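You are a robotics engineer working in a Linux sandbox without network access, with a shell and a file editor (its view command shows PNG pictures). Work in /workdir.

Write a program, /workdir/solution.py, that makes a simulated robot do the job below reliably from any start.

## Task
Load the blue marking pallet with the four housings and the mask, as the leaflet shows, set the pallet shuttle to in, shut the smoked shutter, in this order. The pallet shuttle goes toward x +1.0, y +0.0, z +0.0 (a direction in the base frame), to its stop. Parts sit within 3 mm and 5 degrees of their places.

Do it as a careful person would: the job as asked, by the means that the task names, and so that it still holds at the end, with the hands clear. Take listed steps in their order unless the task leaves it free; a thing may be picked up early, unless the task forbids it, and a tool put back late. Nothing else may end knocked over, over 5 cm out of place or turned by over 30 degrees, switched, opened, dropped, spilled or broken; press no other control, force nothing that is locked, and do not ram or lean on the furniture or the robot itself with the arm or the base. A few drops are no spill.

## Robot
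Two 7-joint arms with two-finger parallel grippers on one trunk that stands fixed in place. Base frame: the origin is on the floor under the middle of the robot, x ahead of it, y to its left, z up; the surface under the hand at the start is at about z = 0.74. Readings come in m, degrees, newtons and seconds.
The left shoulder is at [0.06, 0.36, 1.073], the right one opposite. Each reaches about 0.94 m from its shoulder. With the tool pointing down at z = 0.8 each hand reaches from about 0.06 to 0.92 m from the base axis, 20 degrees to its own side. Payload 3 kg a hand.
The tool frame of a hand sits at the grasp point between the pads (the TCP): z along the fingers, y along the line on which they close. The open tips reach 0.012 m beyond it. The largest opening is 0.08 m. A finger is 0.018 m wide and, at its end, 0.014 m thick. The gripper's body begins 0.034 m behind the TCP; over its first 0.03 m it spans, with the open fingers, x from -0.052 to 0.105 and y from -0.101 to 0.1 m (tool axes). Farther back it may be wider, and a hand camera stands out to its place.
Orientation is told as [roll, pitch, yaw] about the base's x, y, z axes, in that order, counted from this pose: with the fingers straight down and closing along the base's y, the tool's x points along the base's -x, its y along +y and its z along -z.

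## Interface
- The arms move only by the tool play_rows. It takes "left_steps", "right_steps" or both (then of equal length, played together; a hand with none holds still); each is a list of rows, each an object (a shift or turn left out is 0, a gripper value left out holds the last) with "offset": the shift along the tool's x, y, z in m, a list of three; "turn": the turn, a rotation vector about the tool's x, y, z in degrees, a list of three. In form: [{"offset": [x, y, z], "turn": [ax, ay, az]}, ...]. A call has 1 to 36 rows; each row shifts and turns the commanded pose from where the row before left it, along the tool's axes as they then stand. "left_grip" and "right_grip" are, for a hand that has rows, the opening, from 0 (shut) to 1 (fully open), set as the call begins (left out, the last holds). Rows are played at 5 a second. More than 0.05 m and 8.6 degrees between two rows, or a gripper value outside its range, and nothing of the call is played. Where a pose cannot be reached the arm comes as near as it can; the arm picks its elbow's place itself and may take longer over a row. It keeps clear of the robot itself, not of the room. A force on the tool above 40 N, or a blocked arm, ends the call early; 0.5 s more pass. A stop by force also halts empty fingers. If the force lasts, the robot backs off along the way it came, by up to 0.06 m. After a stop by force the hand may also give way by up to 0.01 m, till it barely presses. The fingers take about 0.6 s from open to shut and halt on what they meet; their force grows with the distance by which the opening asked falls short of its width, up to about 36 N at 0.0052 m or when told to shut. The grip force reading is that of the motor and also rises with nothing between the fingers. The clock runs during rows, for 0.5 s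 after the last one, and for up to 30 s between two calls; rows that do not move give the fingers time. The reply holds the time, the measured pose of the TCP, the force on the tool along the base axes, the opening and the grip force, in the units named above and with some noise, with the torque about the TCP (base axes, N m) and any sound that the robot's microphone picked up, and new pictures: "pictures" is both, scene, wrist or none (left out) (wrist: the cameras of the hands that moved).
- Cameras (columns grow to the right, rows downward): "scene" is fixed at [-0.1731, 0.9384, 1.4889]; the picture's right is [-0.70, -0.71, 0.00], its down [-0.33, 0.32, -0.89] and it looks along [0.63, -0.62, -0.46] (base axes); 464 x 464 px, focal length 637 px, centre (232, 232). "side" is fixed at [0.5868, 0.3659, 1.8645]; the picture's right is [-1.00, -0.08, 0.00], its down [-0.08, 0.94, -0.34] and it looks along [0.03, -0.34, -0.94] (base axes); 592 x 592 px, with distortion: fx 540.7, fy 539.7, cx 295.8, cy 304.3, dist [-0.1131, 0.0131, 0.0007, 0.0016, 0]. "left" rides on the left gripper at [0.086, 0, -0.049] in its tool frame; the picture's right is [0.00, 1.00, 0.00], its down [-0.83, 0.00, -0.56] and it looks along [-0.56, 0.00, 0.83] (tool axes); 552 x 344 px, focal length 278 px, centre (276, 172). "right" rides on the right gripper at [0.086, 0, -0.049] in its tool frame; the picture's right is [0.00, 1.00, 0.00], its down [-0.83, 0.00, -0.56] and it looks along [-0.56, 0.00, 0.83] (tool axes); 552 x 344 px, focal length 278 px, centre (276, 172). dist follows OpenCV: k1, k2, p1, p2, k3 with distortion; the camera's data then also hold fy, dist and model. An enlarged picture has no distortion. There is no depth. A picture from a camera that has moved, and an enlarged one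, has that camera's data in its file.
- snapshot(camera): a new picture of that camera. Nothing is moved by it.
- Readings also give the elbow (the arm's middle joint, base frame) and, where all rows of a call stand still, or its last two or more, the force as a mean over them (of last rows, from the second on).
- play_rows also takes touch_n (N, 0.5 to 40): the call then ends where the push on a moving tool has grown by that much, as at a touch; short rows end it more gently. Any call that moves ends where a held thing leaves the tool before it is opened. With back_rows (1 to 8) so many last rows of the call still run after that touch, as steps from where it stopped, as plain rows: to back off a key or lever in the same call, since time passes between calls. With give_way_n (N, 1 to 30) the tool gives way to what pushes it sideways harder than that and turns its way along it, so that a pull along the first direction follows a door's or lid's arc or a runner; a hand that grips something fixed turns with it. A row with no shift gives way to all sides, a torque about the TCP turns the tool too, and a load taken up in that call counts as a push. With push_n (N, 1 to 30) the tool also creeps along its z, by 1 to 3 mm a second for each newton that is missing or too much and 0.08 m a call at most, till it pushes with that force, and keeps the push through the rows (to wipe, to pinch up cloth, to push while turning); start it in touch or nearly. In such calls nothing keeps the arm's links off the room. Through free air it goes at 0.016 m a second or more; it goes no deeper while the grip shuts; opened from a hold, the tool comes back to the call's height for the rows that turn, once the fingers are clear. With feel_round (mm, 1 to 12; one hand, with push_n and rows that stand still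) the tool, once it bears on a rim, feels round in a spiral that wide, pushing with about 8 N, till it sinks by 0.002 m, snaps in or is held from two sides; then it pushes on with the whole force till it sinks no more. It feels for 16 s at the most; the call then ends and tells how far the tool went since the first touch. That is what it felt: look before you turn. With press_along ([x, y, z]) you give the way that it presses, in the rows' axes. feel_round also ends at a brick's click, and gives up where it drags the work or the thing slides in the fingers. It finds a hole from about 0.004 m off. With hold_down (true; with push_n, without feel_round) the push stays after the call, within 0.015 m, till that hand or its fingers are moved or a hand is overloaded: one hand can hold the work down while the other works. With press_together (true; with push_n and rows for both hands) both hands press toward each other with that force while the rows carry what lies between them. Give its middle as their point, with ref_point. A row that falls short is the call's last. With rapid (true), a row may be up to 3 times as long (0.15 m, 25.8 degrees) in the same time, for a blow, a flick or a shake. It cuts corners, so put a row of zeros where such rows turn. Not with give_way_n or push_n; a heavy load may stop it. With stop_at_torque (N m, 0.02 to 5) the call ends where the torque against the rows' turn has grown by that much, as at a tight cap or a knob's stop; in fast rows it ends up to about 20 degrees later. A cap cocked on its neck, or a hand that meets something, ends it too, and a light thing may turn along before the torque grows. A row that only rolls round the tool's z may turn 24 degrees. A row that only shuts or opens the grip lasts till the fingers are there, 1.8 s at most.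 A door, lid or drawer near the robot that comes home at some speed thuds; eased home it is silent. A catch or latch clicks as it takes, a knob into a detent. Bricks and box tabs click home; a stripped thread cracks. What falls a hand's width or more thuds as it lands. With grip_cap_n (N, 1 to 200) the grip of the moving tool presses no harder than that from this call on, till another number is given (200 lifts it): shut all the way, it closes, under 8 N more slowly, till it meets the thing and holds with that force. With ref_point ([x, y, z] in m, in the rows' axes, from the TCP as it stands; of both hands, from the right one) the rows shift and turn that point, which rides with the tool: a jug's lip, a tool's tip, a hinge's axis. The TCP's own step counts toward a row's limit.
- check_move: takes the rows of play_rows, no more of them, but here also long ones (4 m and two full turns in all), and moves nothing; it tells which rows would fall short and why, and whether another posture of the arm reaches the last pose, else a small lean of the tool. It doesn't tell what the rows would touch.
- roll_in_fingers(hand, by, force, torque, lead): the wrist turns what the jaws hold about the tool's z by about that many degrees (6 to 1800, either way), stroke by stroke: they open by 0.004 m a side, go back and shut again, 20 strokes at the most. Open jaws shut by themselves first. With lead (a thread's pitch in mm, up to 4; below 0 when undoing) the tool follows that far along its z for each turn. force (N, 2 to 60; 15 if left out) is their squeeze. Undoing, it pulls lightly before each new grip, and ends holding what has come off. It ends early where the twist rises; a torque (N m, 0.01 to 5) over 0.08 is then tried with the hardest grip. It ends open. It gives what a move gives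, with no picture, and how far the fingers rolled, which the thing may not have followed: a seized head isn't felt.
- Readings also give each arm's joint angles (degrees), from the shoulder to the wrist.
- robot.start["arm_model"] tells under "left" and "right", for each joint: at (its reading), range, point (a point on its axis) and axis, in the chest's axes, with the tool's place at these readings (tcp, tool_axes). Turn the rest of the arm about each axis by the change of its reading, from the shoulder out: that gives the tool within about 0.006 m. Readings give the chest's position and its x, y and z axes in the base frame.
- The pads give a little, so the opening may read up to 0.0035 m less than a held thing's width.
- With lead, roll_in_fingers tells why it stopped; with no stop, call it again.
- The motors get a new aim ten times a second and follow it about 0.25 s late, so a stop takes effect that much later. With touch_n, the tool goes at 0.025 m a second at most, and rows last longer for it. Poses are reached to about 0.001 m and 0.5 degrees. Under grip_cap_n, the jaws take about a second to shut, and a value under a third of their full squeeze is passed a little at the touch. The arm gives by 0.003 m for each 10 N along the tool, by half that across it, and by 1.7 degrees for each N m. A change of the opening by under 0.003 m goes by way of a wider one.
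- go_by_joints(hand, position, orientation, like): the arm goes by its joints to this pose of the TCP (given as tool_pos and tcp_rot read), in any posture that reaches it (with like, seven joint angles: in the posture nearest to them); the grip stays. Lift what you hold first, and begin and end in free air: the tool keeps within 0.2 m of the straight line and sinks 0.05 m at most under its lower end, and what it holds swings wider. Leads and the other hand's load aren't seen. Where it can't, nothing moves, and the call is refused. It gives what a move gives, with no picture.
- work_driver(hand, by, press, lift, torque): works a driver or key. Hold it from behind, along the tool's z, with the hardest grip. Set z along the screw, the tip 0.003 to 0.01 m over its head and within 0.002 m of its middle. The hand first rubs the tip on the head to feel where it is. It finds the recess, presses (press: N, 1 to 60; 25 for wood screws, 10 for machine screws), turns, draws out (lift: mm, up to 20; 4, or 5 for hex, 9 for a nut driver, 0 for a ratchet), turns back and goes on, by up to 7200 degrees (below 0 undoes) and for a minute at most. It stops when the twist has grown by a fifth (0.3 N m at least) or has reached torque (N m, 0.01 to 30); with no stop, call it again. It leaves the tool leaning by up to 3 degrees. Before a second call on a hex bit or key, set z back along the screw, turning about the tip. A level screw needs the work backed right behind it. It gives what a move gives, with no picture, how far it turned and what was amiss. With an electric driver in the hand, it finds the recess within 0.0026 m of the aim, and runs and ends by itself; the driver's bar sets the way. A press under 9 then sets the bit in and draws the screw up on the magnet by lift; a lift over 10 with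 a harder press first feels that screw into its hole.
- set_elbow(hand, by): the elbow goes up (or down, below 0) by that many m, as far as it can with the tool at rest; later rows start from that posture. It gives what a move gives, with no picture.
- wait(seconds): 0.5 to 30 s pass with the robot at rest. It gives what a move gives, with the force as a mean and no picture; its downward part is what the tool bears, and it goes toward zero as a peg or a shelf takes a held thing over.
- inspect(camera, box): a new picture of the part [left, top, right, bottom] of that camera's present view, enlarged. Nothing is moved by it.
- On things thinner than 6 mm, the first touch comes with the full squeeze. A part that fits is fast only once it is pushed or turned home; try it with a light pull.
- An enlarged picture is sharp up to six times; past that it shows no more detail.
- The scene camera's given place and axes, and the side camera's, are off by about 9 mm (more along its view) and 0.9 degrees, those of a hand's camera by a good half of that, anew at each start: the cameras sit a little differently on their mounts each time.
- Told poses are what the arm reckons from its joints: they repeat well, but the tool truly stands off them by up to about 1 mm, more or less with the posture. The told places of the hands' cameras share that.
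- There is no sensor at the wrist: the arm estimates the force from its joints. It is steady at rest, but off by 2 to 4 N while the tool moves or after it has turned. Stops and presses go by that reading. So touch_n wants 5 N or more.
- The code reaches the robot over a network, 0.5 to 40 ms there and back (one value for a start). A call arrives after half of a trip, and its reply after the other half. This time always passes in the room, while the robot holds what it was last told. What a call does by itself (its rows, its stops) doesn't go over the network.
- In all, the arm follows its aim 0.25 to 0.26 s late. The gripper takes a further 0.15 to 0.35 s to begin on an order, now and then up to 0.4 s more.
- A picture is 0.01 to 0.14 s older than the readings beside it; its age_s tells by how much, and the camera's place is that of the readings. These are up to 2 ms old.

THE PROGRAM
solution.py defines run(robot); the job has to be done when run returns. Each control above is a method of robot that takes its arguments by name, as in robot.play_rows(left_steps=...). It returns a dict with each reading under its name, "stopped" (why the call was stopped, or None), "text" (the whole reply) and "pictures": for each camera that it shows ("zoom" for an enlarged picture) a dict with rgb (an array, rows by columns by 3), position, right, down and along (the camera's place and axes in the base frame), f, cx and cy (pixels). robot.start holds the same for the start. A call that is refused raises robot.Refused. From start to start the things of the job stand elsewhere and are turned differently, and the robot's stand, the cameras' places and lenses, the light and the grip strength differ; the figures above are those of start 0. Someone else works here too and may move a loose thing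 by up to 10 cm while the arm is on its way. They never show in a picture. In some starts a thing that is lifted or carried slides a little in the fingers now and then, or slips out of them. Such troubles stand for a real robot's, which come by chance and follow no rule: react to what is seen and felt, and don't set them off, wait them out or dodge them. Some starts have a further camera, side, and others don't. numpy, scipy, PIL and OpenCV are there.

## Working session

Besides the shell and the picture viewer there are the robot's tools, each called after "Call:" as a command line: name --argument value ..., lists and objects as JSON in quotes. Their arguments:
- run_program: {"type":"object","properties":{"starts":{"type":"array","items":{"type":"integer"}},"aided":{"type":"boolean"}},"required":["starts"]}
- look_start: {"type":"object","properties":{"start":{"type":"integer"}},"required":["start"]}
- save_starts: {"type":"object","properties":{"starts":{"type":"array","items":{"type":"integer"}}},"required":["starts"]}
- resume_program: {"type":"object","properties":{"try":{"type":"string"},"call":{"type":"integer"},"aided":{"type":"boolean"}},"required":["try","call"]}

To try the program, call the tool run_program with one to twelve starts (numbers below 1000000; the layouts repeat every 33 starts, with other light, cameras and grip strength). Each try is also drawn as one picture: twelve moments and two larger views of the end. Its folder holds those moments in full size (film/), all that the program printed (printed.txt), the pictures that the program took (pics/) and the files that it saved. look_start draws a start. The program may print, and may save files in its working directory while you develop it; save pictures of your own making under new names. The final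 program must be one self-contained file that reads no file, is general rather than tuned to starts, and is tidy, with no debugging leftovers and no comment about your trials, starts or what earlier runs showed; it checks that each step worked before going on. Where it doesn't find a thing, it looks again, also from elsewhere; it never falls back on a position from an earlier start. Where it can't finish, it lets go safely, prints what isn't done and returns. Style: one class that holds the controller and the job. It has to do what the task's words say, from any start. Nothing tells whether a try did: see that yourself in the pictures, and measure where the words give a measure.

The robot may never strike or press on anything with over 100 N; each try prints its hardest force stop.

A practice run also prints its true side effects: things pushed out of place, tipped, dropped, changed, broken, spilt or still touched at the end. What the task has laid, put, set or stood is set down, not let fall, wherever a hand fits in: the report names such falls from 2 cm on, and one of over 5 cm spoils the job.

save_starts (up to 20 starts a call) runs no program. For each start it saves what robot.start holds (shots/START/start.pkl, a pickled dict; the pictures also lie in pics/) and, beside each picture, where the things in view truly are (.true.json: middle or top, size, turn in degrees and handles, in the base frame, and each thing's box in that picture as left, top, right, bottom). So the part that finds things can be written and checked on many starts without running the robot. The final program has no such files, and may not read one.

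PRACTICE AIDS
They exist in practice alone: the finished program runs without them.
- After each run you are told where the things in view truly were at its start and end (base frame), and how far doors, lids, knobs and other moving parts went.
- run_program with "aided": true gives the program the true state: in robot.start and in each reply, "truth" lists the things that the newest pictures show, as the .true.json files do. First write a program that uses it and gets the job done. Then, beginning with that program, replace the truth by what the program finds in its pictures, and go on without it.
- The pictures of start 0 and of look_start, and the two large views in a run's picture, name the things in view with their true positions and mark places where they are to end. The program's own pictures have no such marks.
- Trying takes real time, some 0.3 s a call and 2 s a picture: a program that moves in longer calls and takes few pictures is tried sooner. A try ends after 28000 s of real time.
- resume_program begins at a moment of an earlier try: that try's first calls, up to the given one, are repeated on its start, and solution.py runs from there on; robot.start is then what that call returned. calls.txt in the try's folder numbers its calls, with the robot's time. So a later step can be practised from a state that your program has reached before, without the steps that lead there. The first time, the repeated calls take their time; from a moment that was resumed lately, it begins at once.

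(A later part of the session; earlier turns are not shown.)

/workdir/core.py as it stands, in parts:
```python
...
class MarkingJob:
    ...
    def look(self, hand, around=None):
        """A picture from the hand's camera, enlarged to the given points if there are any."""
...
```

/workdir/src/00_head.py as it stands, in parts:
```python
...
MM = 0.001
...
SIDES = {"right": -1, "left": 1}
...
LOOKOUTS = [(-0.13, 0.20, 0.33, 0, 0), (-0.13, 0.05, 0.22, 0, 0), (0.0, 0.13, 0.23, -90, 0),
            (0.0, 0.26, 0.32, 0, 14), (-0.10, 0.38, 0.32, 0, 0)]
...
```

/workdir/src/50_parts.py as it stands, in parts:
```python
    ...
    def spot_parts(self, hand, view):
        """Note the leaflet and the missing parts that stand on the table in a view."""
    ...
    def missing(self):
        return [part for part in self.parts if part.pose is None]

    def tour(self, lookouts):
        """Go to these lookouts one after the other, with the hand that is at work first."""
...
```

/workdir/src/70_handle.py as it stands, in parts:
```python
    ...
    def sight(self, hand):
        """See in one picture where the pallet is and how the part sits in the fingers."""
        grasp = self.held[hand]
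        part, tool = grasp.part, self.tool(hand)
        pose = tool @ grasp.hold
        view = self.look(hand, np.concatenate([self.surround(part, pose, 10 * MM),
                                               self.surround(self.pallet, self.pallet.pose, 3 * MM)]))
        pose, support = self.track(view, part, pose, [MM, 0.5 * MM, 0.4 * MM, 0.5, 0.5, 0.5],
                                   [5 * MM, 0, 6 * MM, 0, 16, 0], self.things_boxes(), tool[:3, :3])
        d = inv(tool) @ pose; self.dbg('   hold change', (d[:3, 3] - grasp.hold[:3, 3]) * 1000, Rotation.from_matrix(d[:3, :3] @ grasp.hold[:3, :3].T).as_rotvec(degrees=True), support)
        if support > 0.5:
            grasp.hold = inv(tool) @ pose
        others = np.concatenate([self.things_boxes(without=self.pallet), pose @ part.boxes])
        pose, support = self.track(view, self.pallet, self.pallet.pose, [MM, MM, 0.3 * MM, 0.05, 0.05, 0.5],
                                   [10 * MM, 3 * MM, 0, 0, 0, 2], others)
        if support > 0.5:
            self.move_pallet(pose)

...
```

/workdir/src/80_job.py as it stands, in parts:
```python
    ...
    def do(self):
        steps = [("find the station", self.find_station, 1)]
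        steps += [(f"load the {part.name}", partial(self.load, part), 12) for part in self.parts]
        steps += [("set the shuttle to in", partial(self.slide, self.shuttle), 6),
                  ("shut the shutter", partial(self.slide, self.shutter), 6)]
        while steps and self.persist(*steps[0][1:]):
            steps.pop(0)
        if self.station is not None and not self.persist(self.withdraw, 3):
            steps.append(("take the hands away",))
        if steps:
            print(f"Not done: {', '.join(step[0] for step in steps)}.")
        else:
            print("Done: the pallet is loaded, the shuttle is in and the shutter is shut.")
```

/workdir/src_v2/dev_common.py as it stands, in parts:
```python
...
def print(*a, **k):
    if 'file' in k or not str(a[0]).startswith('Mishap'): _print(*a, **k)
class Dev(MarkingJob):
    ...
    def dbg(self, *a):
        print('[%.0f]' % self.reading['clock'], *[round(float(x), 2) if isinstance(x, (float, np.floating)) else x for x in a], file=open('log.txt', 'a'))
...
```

```bash
cd /workdir && cat src/30_vision.py src/40_station.py src/50_parts.py
```

```text
    # ------------------------------------------------------------------ pictures

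    def look(self, hand, around=None):
        """A picture from the hand's camera, enlarged to the given points if there are any."""
        tool = self.tool(hand)
        camera = tool @ self.mount[hand]
        if around is None:
            picture = self.robot.snapshot(camera=hand)["pictures"][hand]
        else:
            whole = self.robot.start["pictures"][hand]
            size = np.array(whole["rgb"].shape[1::-1])
            seen = self.apply(inv(camera), around)
            pixels = seen[:, :2] / np.maximum(seen[:, 2:], 0.02) * whole["f"] + [whole["cx"], whole["cy"]]
            low, high = np.clip(pixels.min(0), 0, size), np.clip(pixels.max(0), 0, size)
            extent = size * np.clip(((high - low) / size).max(), 1 / 6, 1)
            corner = np.clip((low + high - extent) / 2, 0, size - extent)
            box = [int(value) for value in (*corner, *(corner + extent))]
            picture = self.robot.inspect(camera=hand, box=box)["pictures"]["zoom"]
        return SimpleNamespace(
            image=cv2.GaussianBlur(picture["rgb"].astype(np.float32), (0, 0), 0.8), f=picture["f"],
            centre=np.array([picture["cx"], picture["cy"]]) - 0.5, camera=camera, tool=tool,
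            fingers=tool @ self.finger_boxes(self.gap(hand)))

    def surround(self, thing, pose, margin):
        """The corners of a thing's boxes, widened by a margin."""
        return np.concatenate([self.apply(pose @ box, CORNERS) + margin * CORNERS @ pose[:3, :3].T * [1, 1, 0.3]
                               for box in thing.boxes])

    @staticmethod
    def project(view, points):
        seen = (points - view.camera[:3, 3]) @ view.camera[:3, :3]
        return seen[..., :2] / np.maximum(seen[..., 2:], 0.005) * view.f + view.centre

    @staticmethod
    def sample(image, pixels):
        """The image's values at a two-dimensional array of pixels; 0 outside."""
        pixels = np.clip(pixels, -10, 10000).astype(np.float32)
        return cv2.remap(image, pixels[..., 0], pixels[..., 1], cv2.INTER_LINEAR)

    @staticmethod
    def inside(view, pixels, border=3):
        return ((pixels > border) & (pixels < np.array(view.image.shape[1::-1]) - 1 - border)).all(-1)

    @staticmethod
    def in_sight(eye, points, boxes, growth):
        """Which points no box hides from an eye, with the boxes grown by a length."""
        hidden = False
        for local, limit in zip(inv(boxes), 1 + growth / norm(boxes[:, :3, :3], axis=1)):
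            start, rays = eye @ local[:3, :3].T + local[:3, 3], (points - eye) @ local[:3, :3].T + 1e-12
            first, second = (-limit - start) / rays, (limit - start) / rays
            enter, leave = np.minimum(first, second).max(-1), np.maximum(first, second).min(-1)
            hidden = hidden | ((enter < leave) & (enter < 1) & (leave > 0))
        return ~hidden

    def visible_edges(self, view, thing, pose, others):
        eye, points = view.camera[:3, 3], self.apply(pose, thing.edges[:, 0])
        return thing.edges[self.in_sight(eye, points, pose @ thing.boxes, -0.5 * MM)
                           & self.in_sight(eye, points, np.concatenate([view.fingers, others]), 1.2 * MM)]

    def image_edges(self, view, edges, pose):
        """The edge samples' places, their pixels and their normals in the picture."""
        points = self.apply(pose, edges[:, 0])
        pixels = self.project(view, points)
        along = self.project(view, points + 0.1 * MM * edges[:, 1] @ pose[:3, :3].T) - pixels
        return points, pixels, along[:, ::-1] * [1, -1] / (norm(along, axis=1)[:, None] + 1e-12)

    @staticmethod
    def edge_field(view, blur):
        """The picture's gradients as a tensor at each pixel, in units of its grain."""
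        dy, dx = np.gradient(cv2.GaussianBlur(np.sqrt(view.image + 8), (0, 0), max(0.6, blur)), axis=(0, 1))
        field = np.dstack([(dx * dx).sum(2), (dx * dy).sum(2), (dy * dy).sum(2)])
        return field / (9 * np.median(field[..., 0] + field[..., 2]) + 1e-6)

    def edge_match(self, field, pixels, normals):
        """From -1 to 1, how well the picture's edges at these pixels agree with these normals."""
        xx, xy, yy = np.moveaxis(self.sample(field, pixels), 2, 0)
        across = xx * normals[..., 0] ** 2 + 2 * xy * normals[..., 0] * normals[..., 1] + yy * normals[..., 1] ** 2
        strength, stray = np.sqrt(np.maximum(across, 0)), np.sqrt(np.maximum(xx + yy - across, 0))
        return (strength - stray) / (strength + stray + 1)

    def scan(self, view, thing, pose, ranges, others, axes=np.eye(3)):
        """The pose on a grid about the given one whose edges fall best on those in the picture.

        ranges: how far to search along the three axes (m) and about them (degrees).
        """
        pixel = norm(pose[:3, 3] - view.camera[:3, 3]) / view.f
        step = max(1.5 * pixel, 0.7 * MM, max(ranges[:3]) / 10)
        radius = norm(thing.edges[:, 0] - thing.edges[:, 0].mean(0), axis=1).max()
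        steps = [step] * 3 + [min(np.degrees(1.5 * step / radius), 8)] * 3
        grids = [np.linspace(-span, span, 2 * int(np.ceil(span / size)) + 1) for span, size in zip(ranges, steps)]
        shifts = np.array(list(itertools.product(*grids[:3]))) @ axes.T
        field = self.edge_field(view, 0.45 * step / pixel)
        best, best_score = pose, -np.inf
        for angles in itertools.product(*grids[3:]):
            turned = self.nudged(pose, np.array([0, 0, 0, *np.radians(angles)]), axes)
            edges = self.visible_edges(view, thing, turned, others)
            if len(edges) < 10:
                continue
            points, _, normals = self.image_edges(view, edges[::1 + len(edges) // 120], turned)
            scores = self.edge_match(field, self.project(view, points + shifts[:, None]), normals).mean(1)
            if scores.max() > best_score:
                best, best_score = self.pose(shifts[scores.argmax()]) @ turned, scores.max()
        return best

    def nearest_edges(self, view, pixels, normals, reach):
        """How far along each normal the picture's edge lies, and how strong it is."""
        offsets = np.arange(-reach - 1, reach + 1.01, 0.5)
        line = pixels[:, None] + normals[:, None] * offsets[:, None]
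        along = normals[:, None, ::-1] * [1, -1]
        profile = np.mean([self.sample(view.image, line + k * along) for k in (-2, -1, 0, 1, 2)], axis=0)
        slope = norm(profile[:, 2:] - profile[:, :-2], axis=2)
        peaks = (slope[:, 1:-1] >= slope[:, :-2]) & (slope[:, 1:-1] >= slope[:, 2:])
        offsets = offsets[2:-2]
        best = (peaks * slope[:, 1:-1] * np.exp(-(offsets / reach) ** 2)).argmax(1)
        index = np.arange(len(best))
        before, peak, after = (slope[index, best + k] for k in range(3))
        fraction = np.clip((before - after) / np.minimum(before - 2 * peak + after, -1e-6), -1, 1)
        return offsets[best] + 0.25 * fraction, peak * peaks[index, best]

    def fit(self, view, thing, pose, spread, others, axes=np.eye(3)):
        """Draw a thing's edges onto those in the picture.

        spread: how far the pose may be off along the three axes (m) and about them (degrees).
        Gives the pose and the share of the visible edges that the picture bears out.
        """
        spread = np.array([*spread[:3], *np.radians(spread[3:])])
        pixel = norm(pose[:3, 3] - view.camera[:3, 3]) / view.f
        change, now, support = np.zeros(6), pose, 0.0
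        for reach in np.maximum(np.round(np.array([1.6, 1.0, 0.6, 0.4, 0.4, 0.4]) * MM / pixel), [4, 3, 3, 2, 2, 2]):
            edges = self.visible_edges(view, thing, now, others)
            edges = edges[self.inside(view, self.project(view, self.apply(now, edges[:, 0])), reach + 2)]
            if len(edges) < 15:
                return pose, 0.0
            points, pixels, normals = self.image_edges(view, edges, now)
            offsets, strength = self.nearest_edges(view, pixels, normals, reach)
            slopes = np.column_stack([((self.project(view, points + 1e-5 * axis) - pixels) * normals).sum(1) / 1e-5
                                      for axis in np.eye(3)])
            jacobian = np.hstack([slopes @ axes, np.cross(points - now[:3, 3], slopes) @ axes]) * spread
            trust = strength ** 2 / (strength ** 2 + 16) / 4
            step, errors = np.zeros(6), offsets
            for scale in (reach, reach / 2, reach / 3, reach / 4):
                weights = trust / (1 + (errors / scale) ** 2) ** 2
                step = np.linalg.solve(jacobian.T * weights @ jacobian + np.eye(6),
                                       jacobian.T @ (weights * offsets) - change)
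                errors = offsets - jacobian @ step
            change += step
            now = self.nudged(pose, change * spread, axes)
            support = np.mean((np.abs(errors) < max(0.8, 0.3 * MM / pixel)) & (strength > 2))
        return now, support

    def track(self, view, thing, pose, spread, ranges, others, axes=np.eye(3)):
        """Fit a thing where it is expected, or anywhere within the ranges if the picture clearly says so."""
        near, near_support = self.fit(view, thing, pose, spread, others, axes)
        far = self.scan(view, thing, pose, ranges, others, axes)
        far, far_support = self.fit(view, thing, far, np.maximum(spread, np.array(ranges) / 2), others, axes)
        return (far, far_support) if far_support > near_support + 0.1 else (near, near_support)

    def uncovered(self, view, boxes):
        """A picture that is 0 where these boxes appear, and 1 elsewhere."""
        free = np.ones(view.image.shape[:2], np.uint8)
        for box in boxes:
            corners = self.project(view, self.apply(box, CORNERS))
            cv2.fillConvexPoly(free, cv2.convexHull(np.clip(corners, -9999, 9999).astype(np.int32)), 0)
        return free

    @staticmethod
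    def colours(image, seen):
        """Where each colour is in what is seen of an image; brightness counts from that of the green mat."""
        red, green, blue = np.moveaxis(image, 2, 0) + 4
        mat = green[seen & (green > 1.8 * red) & (green > blue)]
        brightness = green / (np.median(mat) if mat.size else 110)
        plain = (green < 1.3 * red) & (red < 1.35 * blue) & (blue < 1.35 * red)
        colours = {"blue": (blue > 1.7 * red + 6) & (blue > 1.35 * green + 8),
                   "green": (green > 1.3 * red) & (green > 0.9 * blue) & (brightness > 0.2),
                   "red": red > 2 * green,
                   "gold": (red > 0.95 * green) & (green > 1.5 * blue),
                   "silver": plain & (brightness > 0.7),
                   "black": (plain & (brightness < 0.6)) | ((brightness < 0.2) & (red < 1.5 * green)),
                   "grey": plain & (brightness > 0.3),
                   "white": plain & (brightness > 1.0)}
        return {name: seen & where for name, where in colours.items()}

    def plan_view(self, view, z, hiding=NO_BOXES):
        """The picture laid onto a level plane: its points, what of it is seen, and where each colour is."""
        x, y = np.meshgrid(np.arange(0.1, 1.2, PLAN_STEP), np.arange(-0.6, 0.65, PLAN_STEP), indexing="ij")
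        points = np.dstack([x, y, np.full_like(x, z)])
        pixels = self.project(view, points)
        seen = self.inside(view, pixels) & (self.sample(self.uncovered(view, [*view.fingers, *hiding]), pixels) > 0)
        return points, seen, self.colours(self.sample(view.image, pixels), seen)

    def patches(self, plan, thing):
        """Level poses of the patches that have a thing's colour and about its outline, likeliest first."""
        points, _, colours = plan
        mask = cv2.morphologyEx(colours[thing.colour].astype(np.uint8), cv2.MORPH_OPEN, np.ones((3, 3)))
        mask = cv2.morphologyEx(mask, cv2.MORPH_CLOSE, np.ones((3, 3)))
        found = []
        for contour in cv2.findContours(mask, cv2.RETR_EXTERNAL, cv2.CHAIN_APPROX_SIMPLE)[0]:
            corners = cv2.boxPoints(cv2.minAreaRect(contour))[:, ::-1] * PLAN_STEP + points[0, 0, :2]
            sides = sorted(np.diff(corners[:3], axis=0), key=norm, reverse=thing.outline[0] > thing.outline[1])
            misfit = np.abs(norm(sides, axis=1) + PLAN_STEP - thing.outline)
            if (misfit < 10 * MM + 0.15 * np.array(thing.outline)).all():
                yaw = np.degrees(np.arctan2(sides[0][1], sides[0][0]))
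                found.append((misfit.sum(), self.pose([*corners.mean(0), points[0, 0, 2]], self.turn(z=yaw))))
        return [pose for _, pose in sorted(found, key=lambda patch: patch[0])]
    # ------------------------------------------------------------------ finding the station

    def find_station(self):
        """Look for the blue pallet from high above."""
        for hand in SIDES:
            above = self.raised(self.here(hand), max(0, SAFE_Z - self.here(hand)[2]))
            self.move(hand, above, self.mirrored(hand, REST))
            self.grip(hand, FULL_OPENING)
        for x, hand in itertools.product((0.42, 0.58, 0.32), SIDES):
            self.move(hand, self.mirrored(hand, (x, 0.14, SAFE_Z + 0.03, 0, 12, 0)))
            for pose in self.patches(self.plan_view(self.look(hand), TABLE_Z + PALLET_TOP), self.pallet):
                self.station = self.pallet.pose = self.pose(pose[:3, 3])
                return True
            self.move(hand, self.mirrored(hand, REST))
        raise RuntimeError("the pallet is nowhere to be seen")

    def calibrate(self, hand):
        """Find how the camera sits on the hand, and where the pallet is, from three close views."""
        corners = np.array([(x, y, 0) for x in (-32, 32) for y in (-80, 0, 80)]) * MM
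        sightings = []
        for stance in PALLET_VIEWS:
            self.go_to_view(hand, stance)
            view = self.look(hand, self.surround(self.pallet, self.pallet.pose, 22 * MM))
            pose = self.scan(view, self.pallet, self.pallet.pose, [22 * MM, 22 * MM, 18 * MM, 0, 0, 0], NO_BOXES)
            pose, support = self.fit(view, self.pallet, pose, [5 * MM] * 3 + [2] * 3, NO_BOXES)
            if support > 0.6:
                sightings.append((view, self.project(view, self.apply(pose, corners))))
            if len(sightings) == 3:
                break
        else:
            raise RuntimeError(f"the {hand} camera does not make out the pallet")

        def unpack(values):
            mount = self.mount[hand] @ self.nudged(np.eye(4), values[:6])
            return mount, self.pose(values[6:9], self.turn(z=np.degrees(values[9])))

        def errors(values):
            mount, pallet = unpack(values)
            found = [values[:3] / 0.01, values[3:6] / 0.02, [(values[8] - TABLE_Z - PALLET_TOP) / (0.5 * MM)]]
            for view, pixels in sightings:
                view.camera = view.tool @ mount
                found.append((self.project(view, self.apply(pallet, corners)) - pixels).ravel())
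            return np.concatenate(found)

        solved = least_squares(errors, [0] * 6 + [*self.station[:3, 3], 0], x_scale=MM)
        self.mount[hand], self.pallet.pose = unpack(solved.x)
        self.station = self.pose(self.pallet.pose[:3, 3])
        self.calibrated.add(hand)
        self.dbg('calib', hand, solved.x[:3] * 1000, np.degrees(solved.x[3:6]), solved.x[6:9] * 1000, np.degrees(solved.x[9]), np.std(solved.fun))


    # ------------------------------------------------------------------ finding the parts

    def spot_leaflet(self, view):
        """The box of the leaflet's stand, from the long white edge that it shows on the table."""
        points, seen, colours = self.plan_view(view, TABLE_Z, self.station_boxes())
        paper, bare = colours["white"], seen & ~colours["white"]
        edge = points[3:-3][bare[:-6] & bare[2:-4] & paper[3:-3] & paper[6:]]
        edge = edge[np.abs(edge[:, 0] - self.station[0, 3] - 0.15) < 0.17]
        line, axes = edge[:0], None
        for yaw in np.arange(-20, 20.1, 0.5):
            turned = edge @ self.turn(z=yaw)
            near = np.abs(turned[:, :1] - turned[::10, 0]) < 2.5 * MM
            if near.size and near.sum(0).max() > len(line):
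                line, axes = turned[near[:, near.sum(0).argmax()]], self.turn(z=yaw)
        if len(line) * PLAN_STEP < 0.55 * LEAFLET_WIDTH * MM:
            return NO_BOXES
        low, high = np.percentile(line[:, 1], [1, 99]) / MM
        span = (-4, LEAFLET_LENGTH, min(low, high - LEAFLET_WIDTH), max(high, low + LEAFLET_WIDTH), -150, 4)
        foot = self.pose(axes @ [line[:, 0].mean(), 0, TABLE_Z], axes @ self.turn(y=-LEAFLET_SLOPE))
        return foot @ self.boxes([span])

    def locate(self, hand, part, guess, ranges, spread):
        """Look for a part within the ranges about a guess; gives its pose and how well the picture bears it out."""
        others = self.scenery(without=part)
        view = self.look(hand, self.surround(part, guess, ranges[0] + 4 * MM))
        return self.fit(view, part, self.scan(view, part, guess, ranges, others), spread, others)

    def spot_parts(self, hand, view):
        """Note the leaflet and the missing parts that stand on the table in a view."""
        if not len(self.leaflet):
            self.leaflet = self.spot_leaflet(view)
            if len(self.leaflet):
                self.forget_loose_parts()  # its drawings may have been taken for them
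        for part in reversed(self.missing()):
            plan = self.plan_view(view, TABLE_Z + part.face - part.foot, self.scenery())
            for patch in self.patches(plan, part)[:3]:
                pose, support = self.locate(hand, part, patch @ self.pose([0, 0, -part.face]),
                                            [14 * MM, 14 * MM, 0, 0, 0, part.yaw_doubt],
                                            [3 * MM, 3 * MM, 0.3 * MM, 0.01, 0.01, 5])
                if support > 0.6:
                    for other in self.parts:
                        if other.pose is not None and norm((other.pose - pose)[:2, 3]) < 15 * MM:
                            other.pose = None
                    part.pose = pose
                    break

    def forget_loose_parts(self):
        for part in itertools.filterfalse(self.seated, self.parts):
            part.pose = None

    def missing(self):
        return [part for part in self.parts if part.pose is None]

    def tour(self, lookouts):
        """Go to these lookouts one after the other, with the hand that is at work first."""
        for hand, stance in sorted(lookouts, key=lambda lookout: (self.at_rest(lookout[0]), lookout[0])):
            self.take_turn(hand)
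            self.go_to_view(hand, stance)
            if self.gap(hand) < FULL_OPENING - 5 * MM:
                self.grip(hand, FULL_OPENING)
            yield hand, stance

    def survey(self):
        """Look over the table until nothing is missing, the first time from every lookout; gives the views."""
        lookouts, views = list(itertools.product(SIDES, LOOKOUTS)), {}
        for lookout in self.tour(lookouts) if self.missing() else ():
            views[lookout] = self.look(lookout[0])
            self.first_views.setdefault(lookout, views[lookout])
            self.spot_parts(lookout[0], views[lookout])
            if len(self.first_views) == len(lookouts) and not self.missing():
                break
        return views
```

```bash
cd /workdir && cat src/55_search.py src/60_plan.py; cat src/dev_common.py src/dev_job.py src/dev_fumble.py; cat lg.py; ls
```

```text
    # ------------------------------------------------------------------ finding a part that has fallen

    def news(self, view, first, part):
        """For each pixel: 1 where the part's colour has come since the first view, -1 where nothing has come."""
        pixels = np.dstack(np.indices(view.image.shape[:2])[::-1])
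        rays = np.dstack([(pixels - view.centre) / view.f, np.ones(pixels.shape[:2])]) @ view.camera[:3, :3].T
        points = view.camera[:3, 3] + rays * (TABLE_Z - view.camera[2, 3]) / np.minimum(rays[..., 2:], -0.05)
        now, then = np.sqrt(view.image + 8), np.sqrt(self.sample(first.image, self.project(first, points)) + 8)
        then *= np.median(now / then, axis=(0, 1))
        excess = np.maximum(cv2.erode(then, None) - now, now - cv2.dilate(then, None)).max(2)
        seen = self.uncovered(view, view.fingers) > 0
        colours = self.colours(view.image, seen)
        come = np.clip(excess / 0.8, 0, 1) * ~colours["green"]
        return (seen * (come * (1 + colours[part.colour]) - 1)).astype(np.float32)

    @staticmethod
    def carried(poses, points):
        """The same points as each of many poses carries them."""
        return np.asarray(points) @ poses[:, :3, :3].transpose(0, 2, 1) + poses[:, None, :3, 3]

    def evolve(self, part, poses, marks, steps):
        """Improve the best of many poses by chance, in rounds with these step sizes (mm).

        marks: a function that marks poses.  Gives the poses that are left, best first.
        """
        corners = self.carried(part.boxes, CORNERS).reshape(-1, 3)
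        levers = np.array([norm(np.cross(corners, axis), axis=1).max() for axis in np.eye(3)])
        poses = poses[np.argsort(-marks(poses))[:400]]
        for step in steps:
            broods = np.repeat(poses[:, None], 4000 // len(poses), axis=1)
            young = broods[:, 1:].reshape(-1, 4, 4)
            spins = Rotation.from_rotvec(self.chance.normal(0, step * MM, (len(young), 3)) * 1.5 / levers)
            young[:, :3, :3] = young[:, :3, :3] @ spins.as_matrix()
            young[:, :3, 3] += self.chance.normal(0, step * MM, (len(young), 3))
            young[:, 2, 3] += np.maximum(0, TABLE_Z - MM - self.carried(young, corners)[..., 2].min(1))
            broods[:, 1:] = young.reshape(len(poses), -1, 4, 4)
            scores = marks(broods.reshape(-1, 4, 4)).reshape(len(poses), -1)
            best = np.argsort(-scores.max(1))[:max(12, len(poses) * 2 // 3)]
            poses = broods[best, scores[best].argmax(1)]
        return poses

    def scatter(self, part, places):
        """Poses at these places, turned by chance as the part may come to lie; half of them lie flat."""
        poses = np.tile(np.eye(4), (len(places), 1, 1))
        angles = self.chance.uniform(-1, 1, (len(places), 3)) * [part.topple, min(part.topple, 60), 180]
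        angles[::2, :2] = np.round(angles[::2, :2] / 90) * 90
        poses[:, :3, :3], poses[:, :3, 3] = Rotation.from_euler("xyz", angles, degrees=True).as_matrix(), places
        return poses

    def guess_fallen(self, part, views):
        """The rough pose at which the part best fills what is new in the views."""
        news = [(view, self.news(view, self.first_views[lookout], part)) for lookout, view in views.items()]
        grid = list(itertools.product((-0.7, 0.7), np.linspace(-0.9, 0.9, 5), (-0.7, 0.7)))
        filling = self.carried(part.boxes, grid).reshape(-1, 3)

        def marks(poses):
            points = self.carried(poses, filling)
            return sum(np.maximum(self.sample(new, self.project(view, points)).mean(1), -0.3) for view, new in news)

        places = self.station[:3, 3] + self.chance.uniform((-0.3, -0.5, -0.035), (0.3, 0.5, 0.03), (30000, 3))
        return self.evolve(part, self.scatter(part, places), marks, [12, 10, 8, 6, 4, 3, 2])[0]

    def edge_marks(self, part, views, place, blur):
        """A function that marks poses near a place by how well the part's edges fall on those in the views."""
        edges = part.edges[::1 + len(part.edges) // 75]
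        fields = [self.edge_field(view, blur * view.f / norm(view.camera[:3, 3] - place)) for view in views]

        def marks(poses):
            points, ahead = (self.carried(poses, edges[:, 0] + step * edges[:, 1]) for step in (0, 0.1 * MM))
            total = np.zeros(len(poses))
            for view, field in zip(views, fields):
                pixels = self.project(view, points)
                along = self.project(view, ahead) - pixels
                normals = along[..., ::-1] * [1, -1] / (norm(along, axis=2, keepdims=True) + 1e-12)
                eyes = (view.camera[:3, 3] - poses[:, None, :3, 3]) @ poses[:, :3, :3]
                shown = self.in_sight(eyes, edges[:, 0], part.boxes, -0.5 * MM)
                total += (self.edge_match(field, pixels, normals) * shown).sum(1) / np.maximum(shown.sum(1), 10)
            return total / len(views)
        return marks

    def fit_fallen(self, part, guess, views):
        """The pose near the guess that best suits close views from several sides, and its mark."""
        place = guess[:3, 3]
        poses = self.scatter(part, place + self.chance.normal(0, 8 * MM, (16000, 3)))
        if part.topple < 90:
            spins = Rotation.from_rotvec(self.chance.normal(0, 10, (len(poses), 3)), degrees=True)
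            poses[:, :3, :3] = guess[:3, :3] @ spins.as_matrix()
        for blur, steps in ((2.5 * MM, [4, 3, 3, 2, 2]), (MM, [1.5, 1, 1, 0.5, 0.5])):
            marks = self.edge_marks(part, views, place, blur)
            poses = self.evolve(part, poses, marks, steps)
        return poses[0], marks(poses[:1])[0]

    def hole_mark(self, view, part, pose):
        """Above 0 if a view shows the holes in the part's top face, below 0 if it would but does not."""
        others = self.scenery(without=part)
        pose, _ = self.fit(view, part, pose, [2 * MM] * 3 + [3] * 3, others)
        toward = view.camera[:3, 3] - pose[:3, 3]
        facing = pose[:3, 2] @ toward / norm(toward)
        rims = self.visible_edges(view, part.holes, pose, others)
        if facing < 0.15 or len(rims) < 8:
            return 0.0
        points, _, normals = self.image_edges(view, rims, pose)
        shifts = np.array(list(itertools.product(np.linspace(-1.2, 1.2, 9), repeat=2))) * MM @ pose[:3, :2].T
        field = self.edge_field(view, 0.3 * MM * view.f / norm(toward))
        match = self.edge_match(field, self.project(view, points + shifts[:, None]), normals).mean(1).max()
        return facing * (match - HOLE_MATCH)

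    def examine(self, part, guess):
        """Look closely at a place from several sides, and note how the part lies there, if it does."""
        points = self.surround(part, guess, 0)
        points = (points + points.mean(0)) / 2

        def rank(lookout):
            view = self.first_views[lookout]
            eye, hiding = view.camera[:3, 3], np.concatenate([view.fingers, self.scenery(without=part)])
            shown = self.in_sight(eye, points, hiding, -3 * MM) & self.inside(view, self.project(view, points), 10)
            return norm(eye - guess[:3, 3]) - shown.mean()

        around = self.surround(part, self.pose(guess[:3, 3]) if part.holes else guess, 20 * MM)
        views = [self.look(hand, around) for hand, _ in self.tour(sorted(self.first_views, key=rank)[:5])]
        pose, mark = self.fit_fallen(part, guess, views)
        if part.holes:
            rolled = [pose @ self.pose(axes=self.turn(x=roll)) for roll in (0, 180, 90, 270)]
            self.dbg('SEARCH holes', np.array([sum(self.hole_mark(view, part, pose) for view in views) for pose in rolled]))
            pose = max(rolled, key=lambda pose: sum(self.hole_mark(view, part, pose) for view in views))
        self.dbg('SEARCH', part.name, 'guess', guess[:3, 3] * 1000, 'found', pose[:3, 3] * 1000, 'tilt', self.slant(pose), 'mark', mark, [v.n for v in views])
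        part.pose = pose if mark > 0.3 else None

    def find(self, part):
        """Make sure of where a part is and, if it may have fallen, of how it lies."""
        views = self.survey()
        if part.pose is not None and part.may_have_fallen:
            self.examine(part, part.pose)
        if part.pose is None:
            for lookout in self.tour([lookout for lookout in self.first_views if lookout not in views]):
                views[lookout] = self.look(lookout[0])
            self.examine(part, self.guess_fallen(part, views))
        if part.pose is None:
            raise RuntimeError(f"the {part.name} is nowhere to be seen")

    # ------------------------------------------------------------------ planning

    def grasps(self, part, pose, styles=SQUARE_GRASP):
        """The ways to hold a part by its first box from above: its pose in the tool frame, and its width there."""
        box = part.boxes[0]
        for turn in BOX_TURNS[(pose[:3, :3] @ BOX_TURNS)[:, 2, 2] > 0.6]:
            halves = np.abs(np.diag(box)[:3] @ turn)
            for hand, tilt, (aside, shallow, skew) in itertools.product(SIDES, TILTS, styles):
                depth = (1 - shallow) * part.bite
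                tool = self.stance_poses([aside * halves[0], 0, halves[2] - depth, skew, tilt, 0])[0]
                tool[:2, 3] -= 5 * MM * tool[:2, 2]
                tool[2, 3] += FINGER_TIP * abs(tool[2, 2]) + FINGER_HALF_WIDTH * abs(tool[2, 0])
                yield SimpleNamespace(hand=hand, part=part, tilt=tilt, skew=skew, least_width=2 * halves[1],
                                      width=2 * halves @ np.abs(tool[:3, 1]),
                                      hold=inv(self.pose(box[:3, 3], turn) @ tool))

    def way_out(self, hand, stance, rise, opening, obstacles, load=NO_BOXES):
        """The roomiest short path from a stance into free air, as shifts, and a mark for its room.

        It begins with a straight rise, after which the load too has to be clear.
        """
        body, fingers = self.boxes(HAND), self.finger_boxes(opening)
        arm_room = self.clearance(self.arm_box(hand, stance), obstacles)
        if min(self.room([stance], np.concatenate([body, fingers]), obstacles), arm_room) < LEAST_ROOM:
            return None, -np.inf
        axis = self.stance_poses(stance)[0, :3, 2]
        ways = [[(0, 0, HOVER)], [axis * HOVER / axis[2]]]
        ways += [[(x, y, rise), (x, y, HOVER)] for x, y in SIDESTEPS]
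        best, best_mark = None, -np.inf
        for way in ways:
            shifts = np.pad([(0, 0, rise), *way], ((0, 0), (0, 3)))
            path = [stance, *(stance + shifts)]
            if not self.reaches(hand, path):
                continue
            rooms = [min(self.room(path, body, obstacles), arm_room / 2),
                     self.room(path[1:], np.concatenate([fingers, load]), obstacles)]
            mark = min(rooms[0] / MM, 10) + 2 * min(rooms[1] / MM, 5)
            if min(rooms) >= LEAST_ROOM and mark > best_mark + 1.5:
                best, best_mark = shifts, mark
            if best is not None and rooms[0] > 10 * MM and rooms[1] > min(rise - MM, 5 * MM):
                break
        return best, best_mark

    def strain(self, hand, stance):
        """Marks off for tilting, for a stretched or folded arm, for reaching across, and for earlier mishaps."""
        stretch = self.stretch(hand, stance)[0]
        stretch = max(stretch - LONGEST_ARM, SHORTEST_ARM - stretch) + 0.04
        across = SIDES[hand] * (self.station[1, 3] - stance[1]) - 0.05
        failed = sum(np.exp(-norm((stance - other) / [0.03, 0.03, 0.03, 30, 30, 30])) for other in self.mishaps)
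        return norm(stance[4:]) / 8 + max(0.0, stretch) / (6 * MM) + max(0.0, across) / (20 * MM) + 12 * failed

    def visit(self, grasp, place, entry=0.0):
        """How a hand gets to and from a part at a place, with open jaws and with the part; None if it can't.

        entry: how far the part sinks into that place.
        """
        hand, part = grasp.hand, grasp.part
        stance = self.stance_at(hand, grasp.hold, place)
        if not self.reaches(hand, stance):
            return None
        obstacles = self.obstacles(without=part)
        laden, laden_mark = self.way_out(hand, stance, entry + 3 * MM, grasp.width, obstacles, grasp.hold @ part.boxes)
        if laden is None:
            return None
        obstacles = np.concatenate([obstacles, place @ part.boxes])
        for opening in grasp.width + np.array([16, 8]) * MM:
            bare, bare_mark = self.way_out(hand, stance, 0.0, opening, obstacles)
            if bare is not None:
                return SimpleNamespace(grasp=grasp, place=place, entry=entry, stance=stance, laden=laden, bare=bare,
                                       opening=opening, mark=min(laden_mark, bare_mark) - self.strain(hand, stance))
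        return None

    def picks(self, part, styles):
        """The visits that take a part from where it lies, rising straight until it is clear of all around it."""
        obstacles = self.scenery(without=part)
        for entry in np.arange(0, HOVER - 4 * MM, 3 * MM):
            if self.clearance(self.pose([0, 0, entry + 3 * MM]) @ part.pose @ part.boxes, obstacles) > LEAST_ROOM:
                break
        found = (self.visit(grasp, part.pose, entry) for grasp in self.grasps(part, part.pose, styles))
        return [visit for visit in found if visit]

    def lowest_corner(self, part, pose):
        return min(self.carried(pose @ part.boxes, CORNERS).reshape(-1, 3), key=lambda corner: corner[2])

    def toppled(self, part, place):
        """How a part comes to lie once it is let go at a place on the table; None if it may tip either way."""
        leans = place[2, :3] / np.diag(part.boxes[0])[:3]
        _, second, first = np.argsort(np.abs(leans))
        if abs(leans[first]) < 1.3 * abs(leans[second]):
            return None
        up = place[:3, first] * np.sign(leans[first])
        axis, pivot = np.cross(up, [0, 0, 1]), self.lowest_corner(part, place)
        spin = Rotation.from_rotvec(axis / (norm(axis) + 1e-9) * np.arctan2(norm(axis), up[2])).as_matrix()
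        return self.pose(pivot, spin) @ self.pose(-pivot) @ place

    def turns_left(self, part, place):
        """By how many quarter turns a part ends off the upright once it is let go at a place on the table."""
        pose = self.toppled(part, place)
        return np.inf if pose is None else round(self.slant(pose) / 90)

    def landing(self, grasp, spot=np.eye(4)):
        """Where to let go of a part at a spot on the table: tipped toward the upright if that helps, else flat."""
        stance = self.stance_at(grasp.hand, grasp.hold, spot)
        tilts = np.clip([stance[4], grasp.tilt], *TILTS_ON_TABLE)
        places = self.stance_poses([(*stance[:4], tilt, 0) for tilt in tilts]) @ grasp.hold
        place = min(places, key=lambda place: (self.turns_left(grasp.part, place), -np.abs(place[2, :3]).max()))
        place[:2, 3] = spot[:2, 3]
        place[2, 3] += TABLE_Z - self.lowest_corner(grasp.part, place)[2]
        return place

    def puts(self, grasp, spot=None):
        """The visits that bring a part to a spot on the table or else to its seat, for both ways round."""
        part = grasp.part
        if spot is None:
            found = (self.visit(grasp, self.pallet.pose @ part.seat @ turn, part.entry) for turn in BOTH_WAYS)
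        else:
            found = (self.visit(grasp, self.landing(grasp, spot @ turn)) for turn in BOTH_WAYS)
        return [visit for visit in found if visit]

    def free_spots(self, part):
        """Places on the table with room all round for a part, nearest to the pallet first."""
        obstacles = self.scenery(without=part)
        spots = itertools.product((-0.145, -0.08, 0, 0.07), (0.075, 0.13, 0.19, 0.25, 0.32), (1, -1), (0, 90, 45, -45))
        for x, y, side, yaw in sorted(spots, key=lambda spot: np.hypot(*spot[:2])):
            place = self.pose([*(self.station[:2, 3] + (x, y * side)), TABLE_Z - part.foot], self.turn(z=yaw))
            if self.clearance(place @ part.boxes, obstacles) > 20 * MM:
                yield place

    def leads_on(self, put, loading):
        """Whether a part can be taken again after a put on the table: by a loading grasp, or to turn it over."""
        part = put.grasp.part
        pose, turns = self.toppled(part, put.place), self.turns_left(part, put.place)
        if turns == 0:
            return any(self.visit(grasp, pose @ turn) for grasp in loading for turn in BOTH_WAYS)
        return turns < np.inf and any(self.turns_left(part, self.landing(grasp)) < turns and self.visit(grasp, pose)
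                                      for grasp in self.grasps(part, pose))

    def best_transfer(self, transfers, loading=()):
        """The best of these pairs of visits that leads on and that the robot agrees to."""
        def mark(transfer):
            pick, put = transfer
            return min(pick.mark, put.mark) + (pick.mark + put.mark) / 2 - abs(pick.stance[3] - put.stance[3]) / 90
        for pick, put in sorted(transfers, key=mark, reverse=True)[:8]:
            path = [pick.stance + pick.bare[-1], pick.stance, put.stance + put.laden[-1], put.stance]
            if (put.entry or self.leads_on(put, loading)) and self.can_follow(pick.grasp.hand, path):
                return pick, put
        return None

    def plan(self, part):
        """A pick and a put: onto the pallet if one grasp serves for both, else to a better spot on the table."""
        for styles in (SQUARE_GRASP, AWKWARD_GRASPS, SKEW_GRASPS):
            picks = self.picks(part, styles)
            loadable = picks if styles is SQUARE_GRASP and self.slant(part.pose) < 40 else []
            transfer = self.best_transfer([(pick, put) for pick in loadable for put in self.puts(pick.grasp)])
            transfer = transfer or self.plan_via_table(part, picks)
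            if transfer:
                return transfer
        raise RuntimeError(f"no hand can bring the {part.name} to its place")

    def plan_via_table(self, part, picks):
        """A transfer to a spot on the table.  A part that lies wrong is turned over on the way, if it can be."""
        puts = [put for grasp in self.grasps(part, part.seat) for put in self.puts(grasp)] if picks else []
        loading = [put.grasp for put in sorted(puts, key=lambda put: -put.mark)[:8]]
        groups = {}
        for pick in sorted(picks, key=lambda pick: -pick.mark) if loading else ():
            groups.setdefault((self.turns_left(part, self.landing(pick.grasp)), pick.grasp.hand), []).append(pick)
        for kind, spot in itertools.product(sorted(groups, key=lambda kind: kind[0]), self.free_spots(part)):
            transfers = [(pick, put) for pick in groups[kind][:6] for put in self.puts(pick.grasp, spot)]
            transfer = self.best_transfer(transfers, loading)
            if transfer:
                return transfer
        return None

    def plan_aside(self, grasp):
        """A put on the table for a part that is in the hand, or None."""
        for spot in self.free_spots(grasp.part):
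            for put in self.puts(grasp, spot):
                if put.mark > 0 and self.can_follow(grasp.hand, [put.stance + put.laden[-1], put.stance]):
                    return put
        return None

import pickle, time, traceback
np.set_printoptions(suppress=True, precision=2, linewidth=220)
_print = print
def print(*a, **k):
    if 'file' in k or not str(a[0]).startswith('Mishap'): _print(*a, **k)
class Dev(MarkingJob):
    count = 0
    def dbg(self, *a):
        print('[%.0f]' % self.reading['clock'], *[round(float(x), 2) if isinstance(x, (float, np.floating)) else x for x in a], file=open('log.txt', 'a'))
    def look(self, hand, around=None):
        v = super().look(hand, around)
        Dev.count += 1; v.n = Dev.count
        d = dict(vars(v)); d['image'] = np.round(v.image).astype(np.uint8); d['hand'] = hand; d['station'] = self.station; d['gap'] = self.gap(hand)
        d['poses'] = {p.name: p.pose for p in self.parts + [self.pallet]}
        pickle.dump(d, open('view%03d.pkl' % v.n, 'wb'))
        return v
    def fit(self, view, thing, pose, spread, others, axes=np.eye(3)):
        p, s = super().fit(view, thing, pose, spread, others, axes)
        self.dbg('    fit', view.n, thing.name, p[:3, 3] * 1000, Rotation.from_matrix(p[:3, :3]).as_euler('xyz', degrees=True), 'sup', s)
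        pickle.dump((view.n, thing.name, pose, p, s, others, axes), open('fits.pkl', 'ab'))
        return p, s
    def move(self, hand, *path, **kw):
        start = self.here(hand)
        try:
            touched = super().move(hand, *path, **kw)
        except RuntimeError as e:
            self.dbg('MOVEFAIL', hand, e, '\n', np.array([start, *path]) @ np.diag([1000] * 3 + [1] * (len(start) - 3)), '\n', '\n'.join(l for l in self.reading['text'].split('\n') if l.startswith(hand)))
            raise
        self.dbg('      j', hand, self.here(hand) * [1000, 1000, 1000, 1, 1, 1], self.reading[hand + '_joint angles']) if len(path) > 4 else 0
        if touched:
            self.dbg('      touch', hand, self.tool(hand)[:3, 3] * 1000, 'goal', path[-1][:3] * 1000, self.reading[hand + '_force'], self.reading[hand + '_joint angles'], self.reading['stopped'][:160])
        return touched
def run(robot):
    j = Dev(robot)
    try:
        j.do()
    except Exception:
        traceback.print_exc()
    j.dbg('end', time.process_time())
class Fumble(Dev):
    def put(self, visit):
        part, hand, rng = visit.grasp.part, visit.grasp.hand, self.rng
        if visit.entry and part.name in self.todo:
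            self.todo.remove(part.name)
            boxes = np.concatenate([self.boxes(HAND), self.finger_boxes(0.06), visit.grasp.hold @ part.boxes])
            for _ in range(50):
                goal = visit.stance + visit.laden[-1]
                goal[:2] = self.station[:2, 3] + [rng.uniform(-0.08, 0.06), SIDES[hand] * rng.uniform(0, 0.14 if part.name != 'mask' else 0.17)]
                goal[2] = rng.uniform(0.82, 0.86)
                goal[3] += rng.uniform(-50, 50)
                if self.reaches(hand, goal) and self.room([goal], boxes, self.obstacles()) > 0.008: break
            else: return super().put(visit)
            self.travel(hand, goal)
            self.grip(hand, visit.grasp.width + 0.012)
            self.dbg('DROP', part.name, (goal[:3] - self.station[:3, 3]) * 1000)
            raise RuntimeError('(dropped)')
        return super().put(visit)
def run(robot):
    j = Fumble(robot)
    j.rng = np.random.default_rng(int(robot.start['pictures']['left']['rgb'].sum()) + SEED)
    j.todo = [j.parts[i].name for i in j.rng.permutation(5)[:COUNT]]
    try:
        j.do()
    except Exception:
        traceback.print_exc()
    j.dbg('end', time.process_time())
SEED, COUNT = 0, 3
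import sys,re,glob
for d in sys.argv[1:]:
  for f in sorted(glob.glob(f'runs/{d}/log.txt')):
    print('==',f.split('/')[1])
    for e in re.split(r'\n(?=\[\d+\] )',open(f).read()):
        if 'MOVEFAIL' in e:
            L=e.split('\n'); hand=L[0].split()[2]
            if 'slipped' in L[0]: continue
            rows=[l.strip(' []') for l in L[1:] if l.strip().startswith('[')]
            rows=[' '.join('%.0f'%float(x) for x in r.split()) for r in rows]; rows=[r for i,r in enumerate(rows) if i==0 or r!=rows[i-1]]
            print(L[0][:200]); print('     ',' | '.join(rows)); print('     ',' '.join(l for l in L if l.startswith(hand) and any(k in l for k in('pos','rot','force:','joint','gap'))))
        elif re.search('TROUBLE|DROP|CANNOT|SEARCH|UNTWIST|ASIDE',e): print(re.sub(r'\s+',' ',e)[:230])
        elif re.search(r'\] plan .* 0.0 slant',e) or re.search(r'\] plan .* slant (?!0\.\d)',e): print(re.sub(r'\s+',' ',re.sub(r'(\d)\.\d*',r'\1',e)))
__pycache__
base.py
build.sh
cal4.pk
chk.py
core.py
draw.py
drift.py
drops.py
fit.py
g1.py
h1.py
ins.py
j1.py
lg.py
mc.py
mc2.py
mc3.py
meas.py
meas2.py
mont.py
off.py
ov.py
p1.py
pics
runs
s1.py
s2.py
shots
solution.py
src
src_v1
src_v2
start0
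t1.py
t2.py
t3.py
t4.py
t5.py
t6.py
t7.py
t8.py
tr.py
v
vv.py
```

```bash
cd /workdir && rm -rf src_v3 && cp -r src src_v3 && python3 - <<'EOF'
import re,glob
def sub(f, a, b, n=1):
    s=open(f).read()
    assert s.count(a)==n, (f,a,s.count(a))
    open(f,'w').write(s.replace(a,b))
sub('src/70_handle.py','[5 * MM, 0, 6 * MM, 0, 16, 0]','[5 * MM, 0, 6 * MM, 0, 6, 0]')
s=open('src/50_parts.py').read()
i=s.index('    def survey(self):')
s=s[:i]+'''    def first_tour(self):
        """Look over the table from every lookout, and keep the views to tell later what has changed."""
        for lookout in self.tour(set(itertools.product(SIDES, LOOKOUTS)) - set(self.first_views)):
            self.first_views[lookout] = self.look(lookout[0])
            self.spot_parts(lookout[0], self.first_views[lookout])
        return True

    def survey(self):
        """Look over the table again until no part is missing; gives the views."""
        views = {}
        for lookout in self.tour(self.first_views) if self.missing() else ():
            views[lookout] = self.look(lookout[0])
            self.spot_parts(lookout[0], views[lookout])
            if not self.missing():
                break
        return views
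'''
s=s.replace("self.tour(set(itertools.product(SIDES, LOOKOUTS)) - set(self.first_views))","self.tour(itertools.product(SIDES, LOOKOUTS))")
open('src/50_parts.py','w').write(s)
sub('src/80_job.py','''steps = [("find the station", self.find_station, 1)]''','''steps = [("find the station", self.find_station, 1), ("look over the table", self.first_tour, 4)]''')
# strip dbg lines
for f in sorted(glob.glob('src/[0-8]*.py')):
    L=open(f).read().split('\n')
    out=[l for l in L if 'self.dbg(' not in l]
    if len(out)!=len(L): print(f,len(L)-len(out))
    open(f,'w').write('\n'.join(out))
EOF
cat src/[0-8][0-9]_*.py | awk 'length>120 {print NR": "length": "$0}'; cat ins.py; python3 -m pyflakes --version; python3 -m pycodestyle --version; python3 -m flake8 --version; python3 -m pylint --version
```

```text
src/20_motion.py 3
src/40_station.py 1
src/55_search.py 2
src/70_handle.py 4
src/75_slide.py 2
src/80_job.py 2
251: 121:                                topple=180, holes=SimpleNamespace(boxes=self.boxes(HOUSING), edges=np.array(edges[-16:])),
import re,glob,sys,collections,numpy as np
c=collections.Counter()
for f in sorted(sum((glob.glob(f'runs/{g}/log.txt') for g in sys.argv[1:]),[])):
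    ch=[];pl=''
    for l in open(f):
        if '] plan' in l: ch=[]; pl=re.sub(r'\s+',' ',re.sub(r'(\d)\.\d*',r'\1',l))[:95]
        if 'picked' in l: w=l.split()[2]
        if 'hold change' in l: ch.append(np.array(re.findall(r'-?\d+\.\d*',l),float))
        if ch and ('shows' in l or 'TROUBLE' in l):
            ok='shows' in l; c[len(ch),ok]+=1
            if len(ch)>1 or np.abs(ch[0][:6]).max()>2 or ch[0][6]<0.7 or not ok: print(f.split('/')[1],pl,'w',w,'|',len(ch),ok or l[14:60].strip(),[tuple(np.round(x[[0,2,4,6]],1).tolist()) for x in ch[:3]])
            ch=[]
print(sorted(c.items()))
python3.13: No module named pyflakes
python3.13: No module named pycodestyle
python3.13: No module named flake8
python3.13: No module named pylint
```

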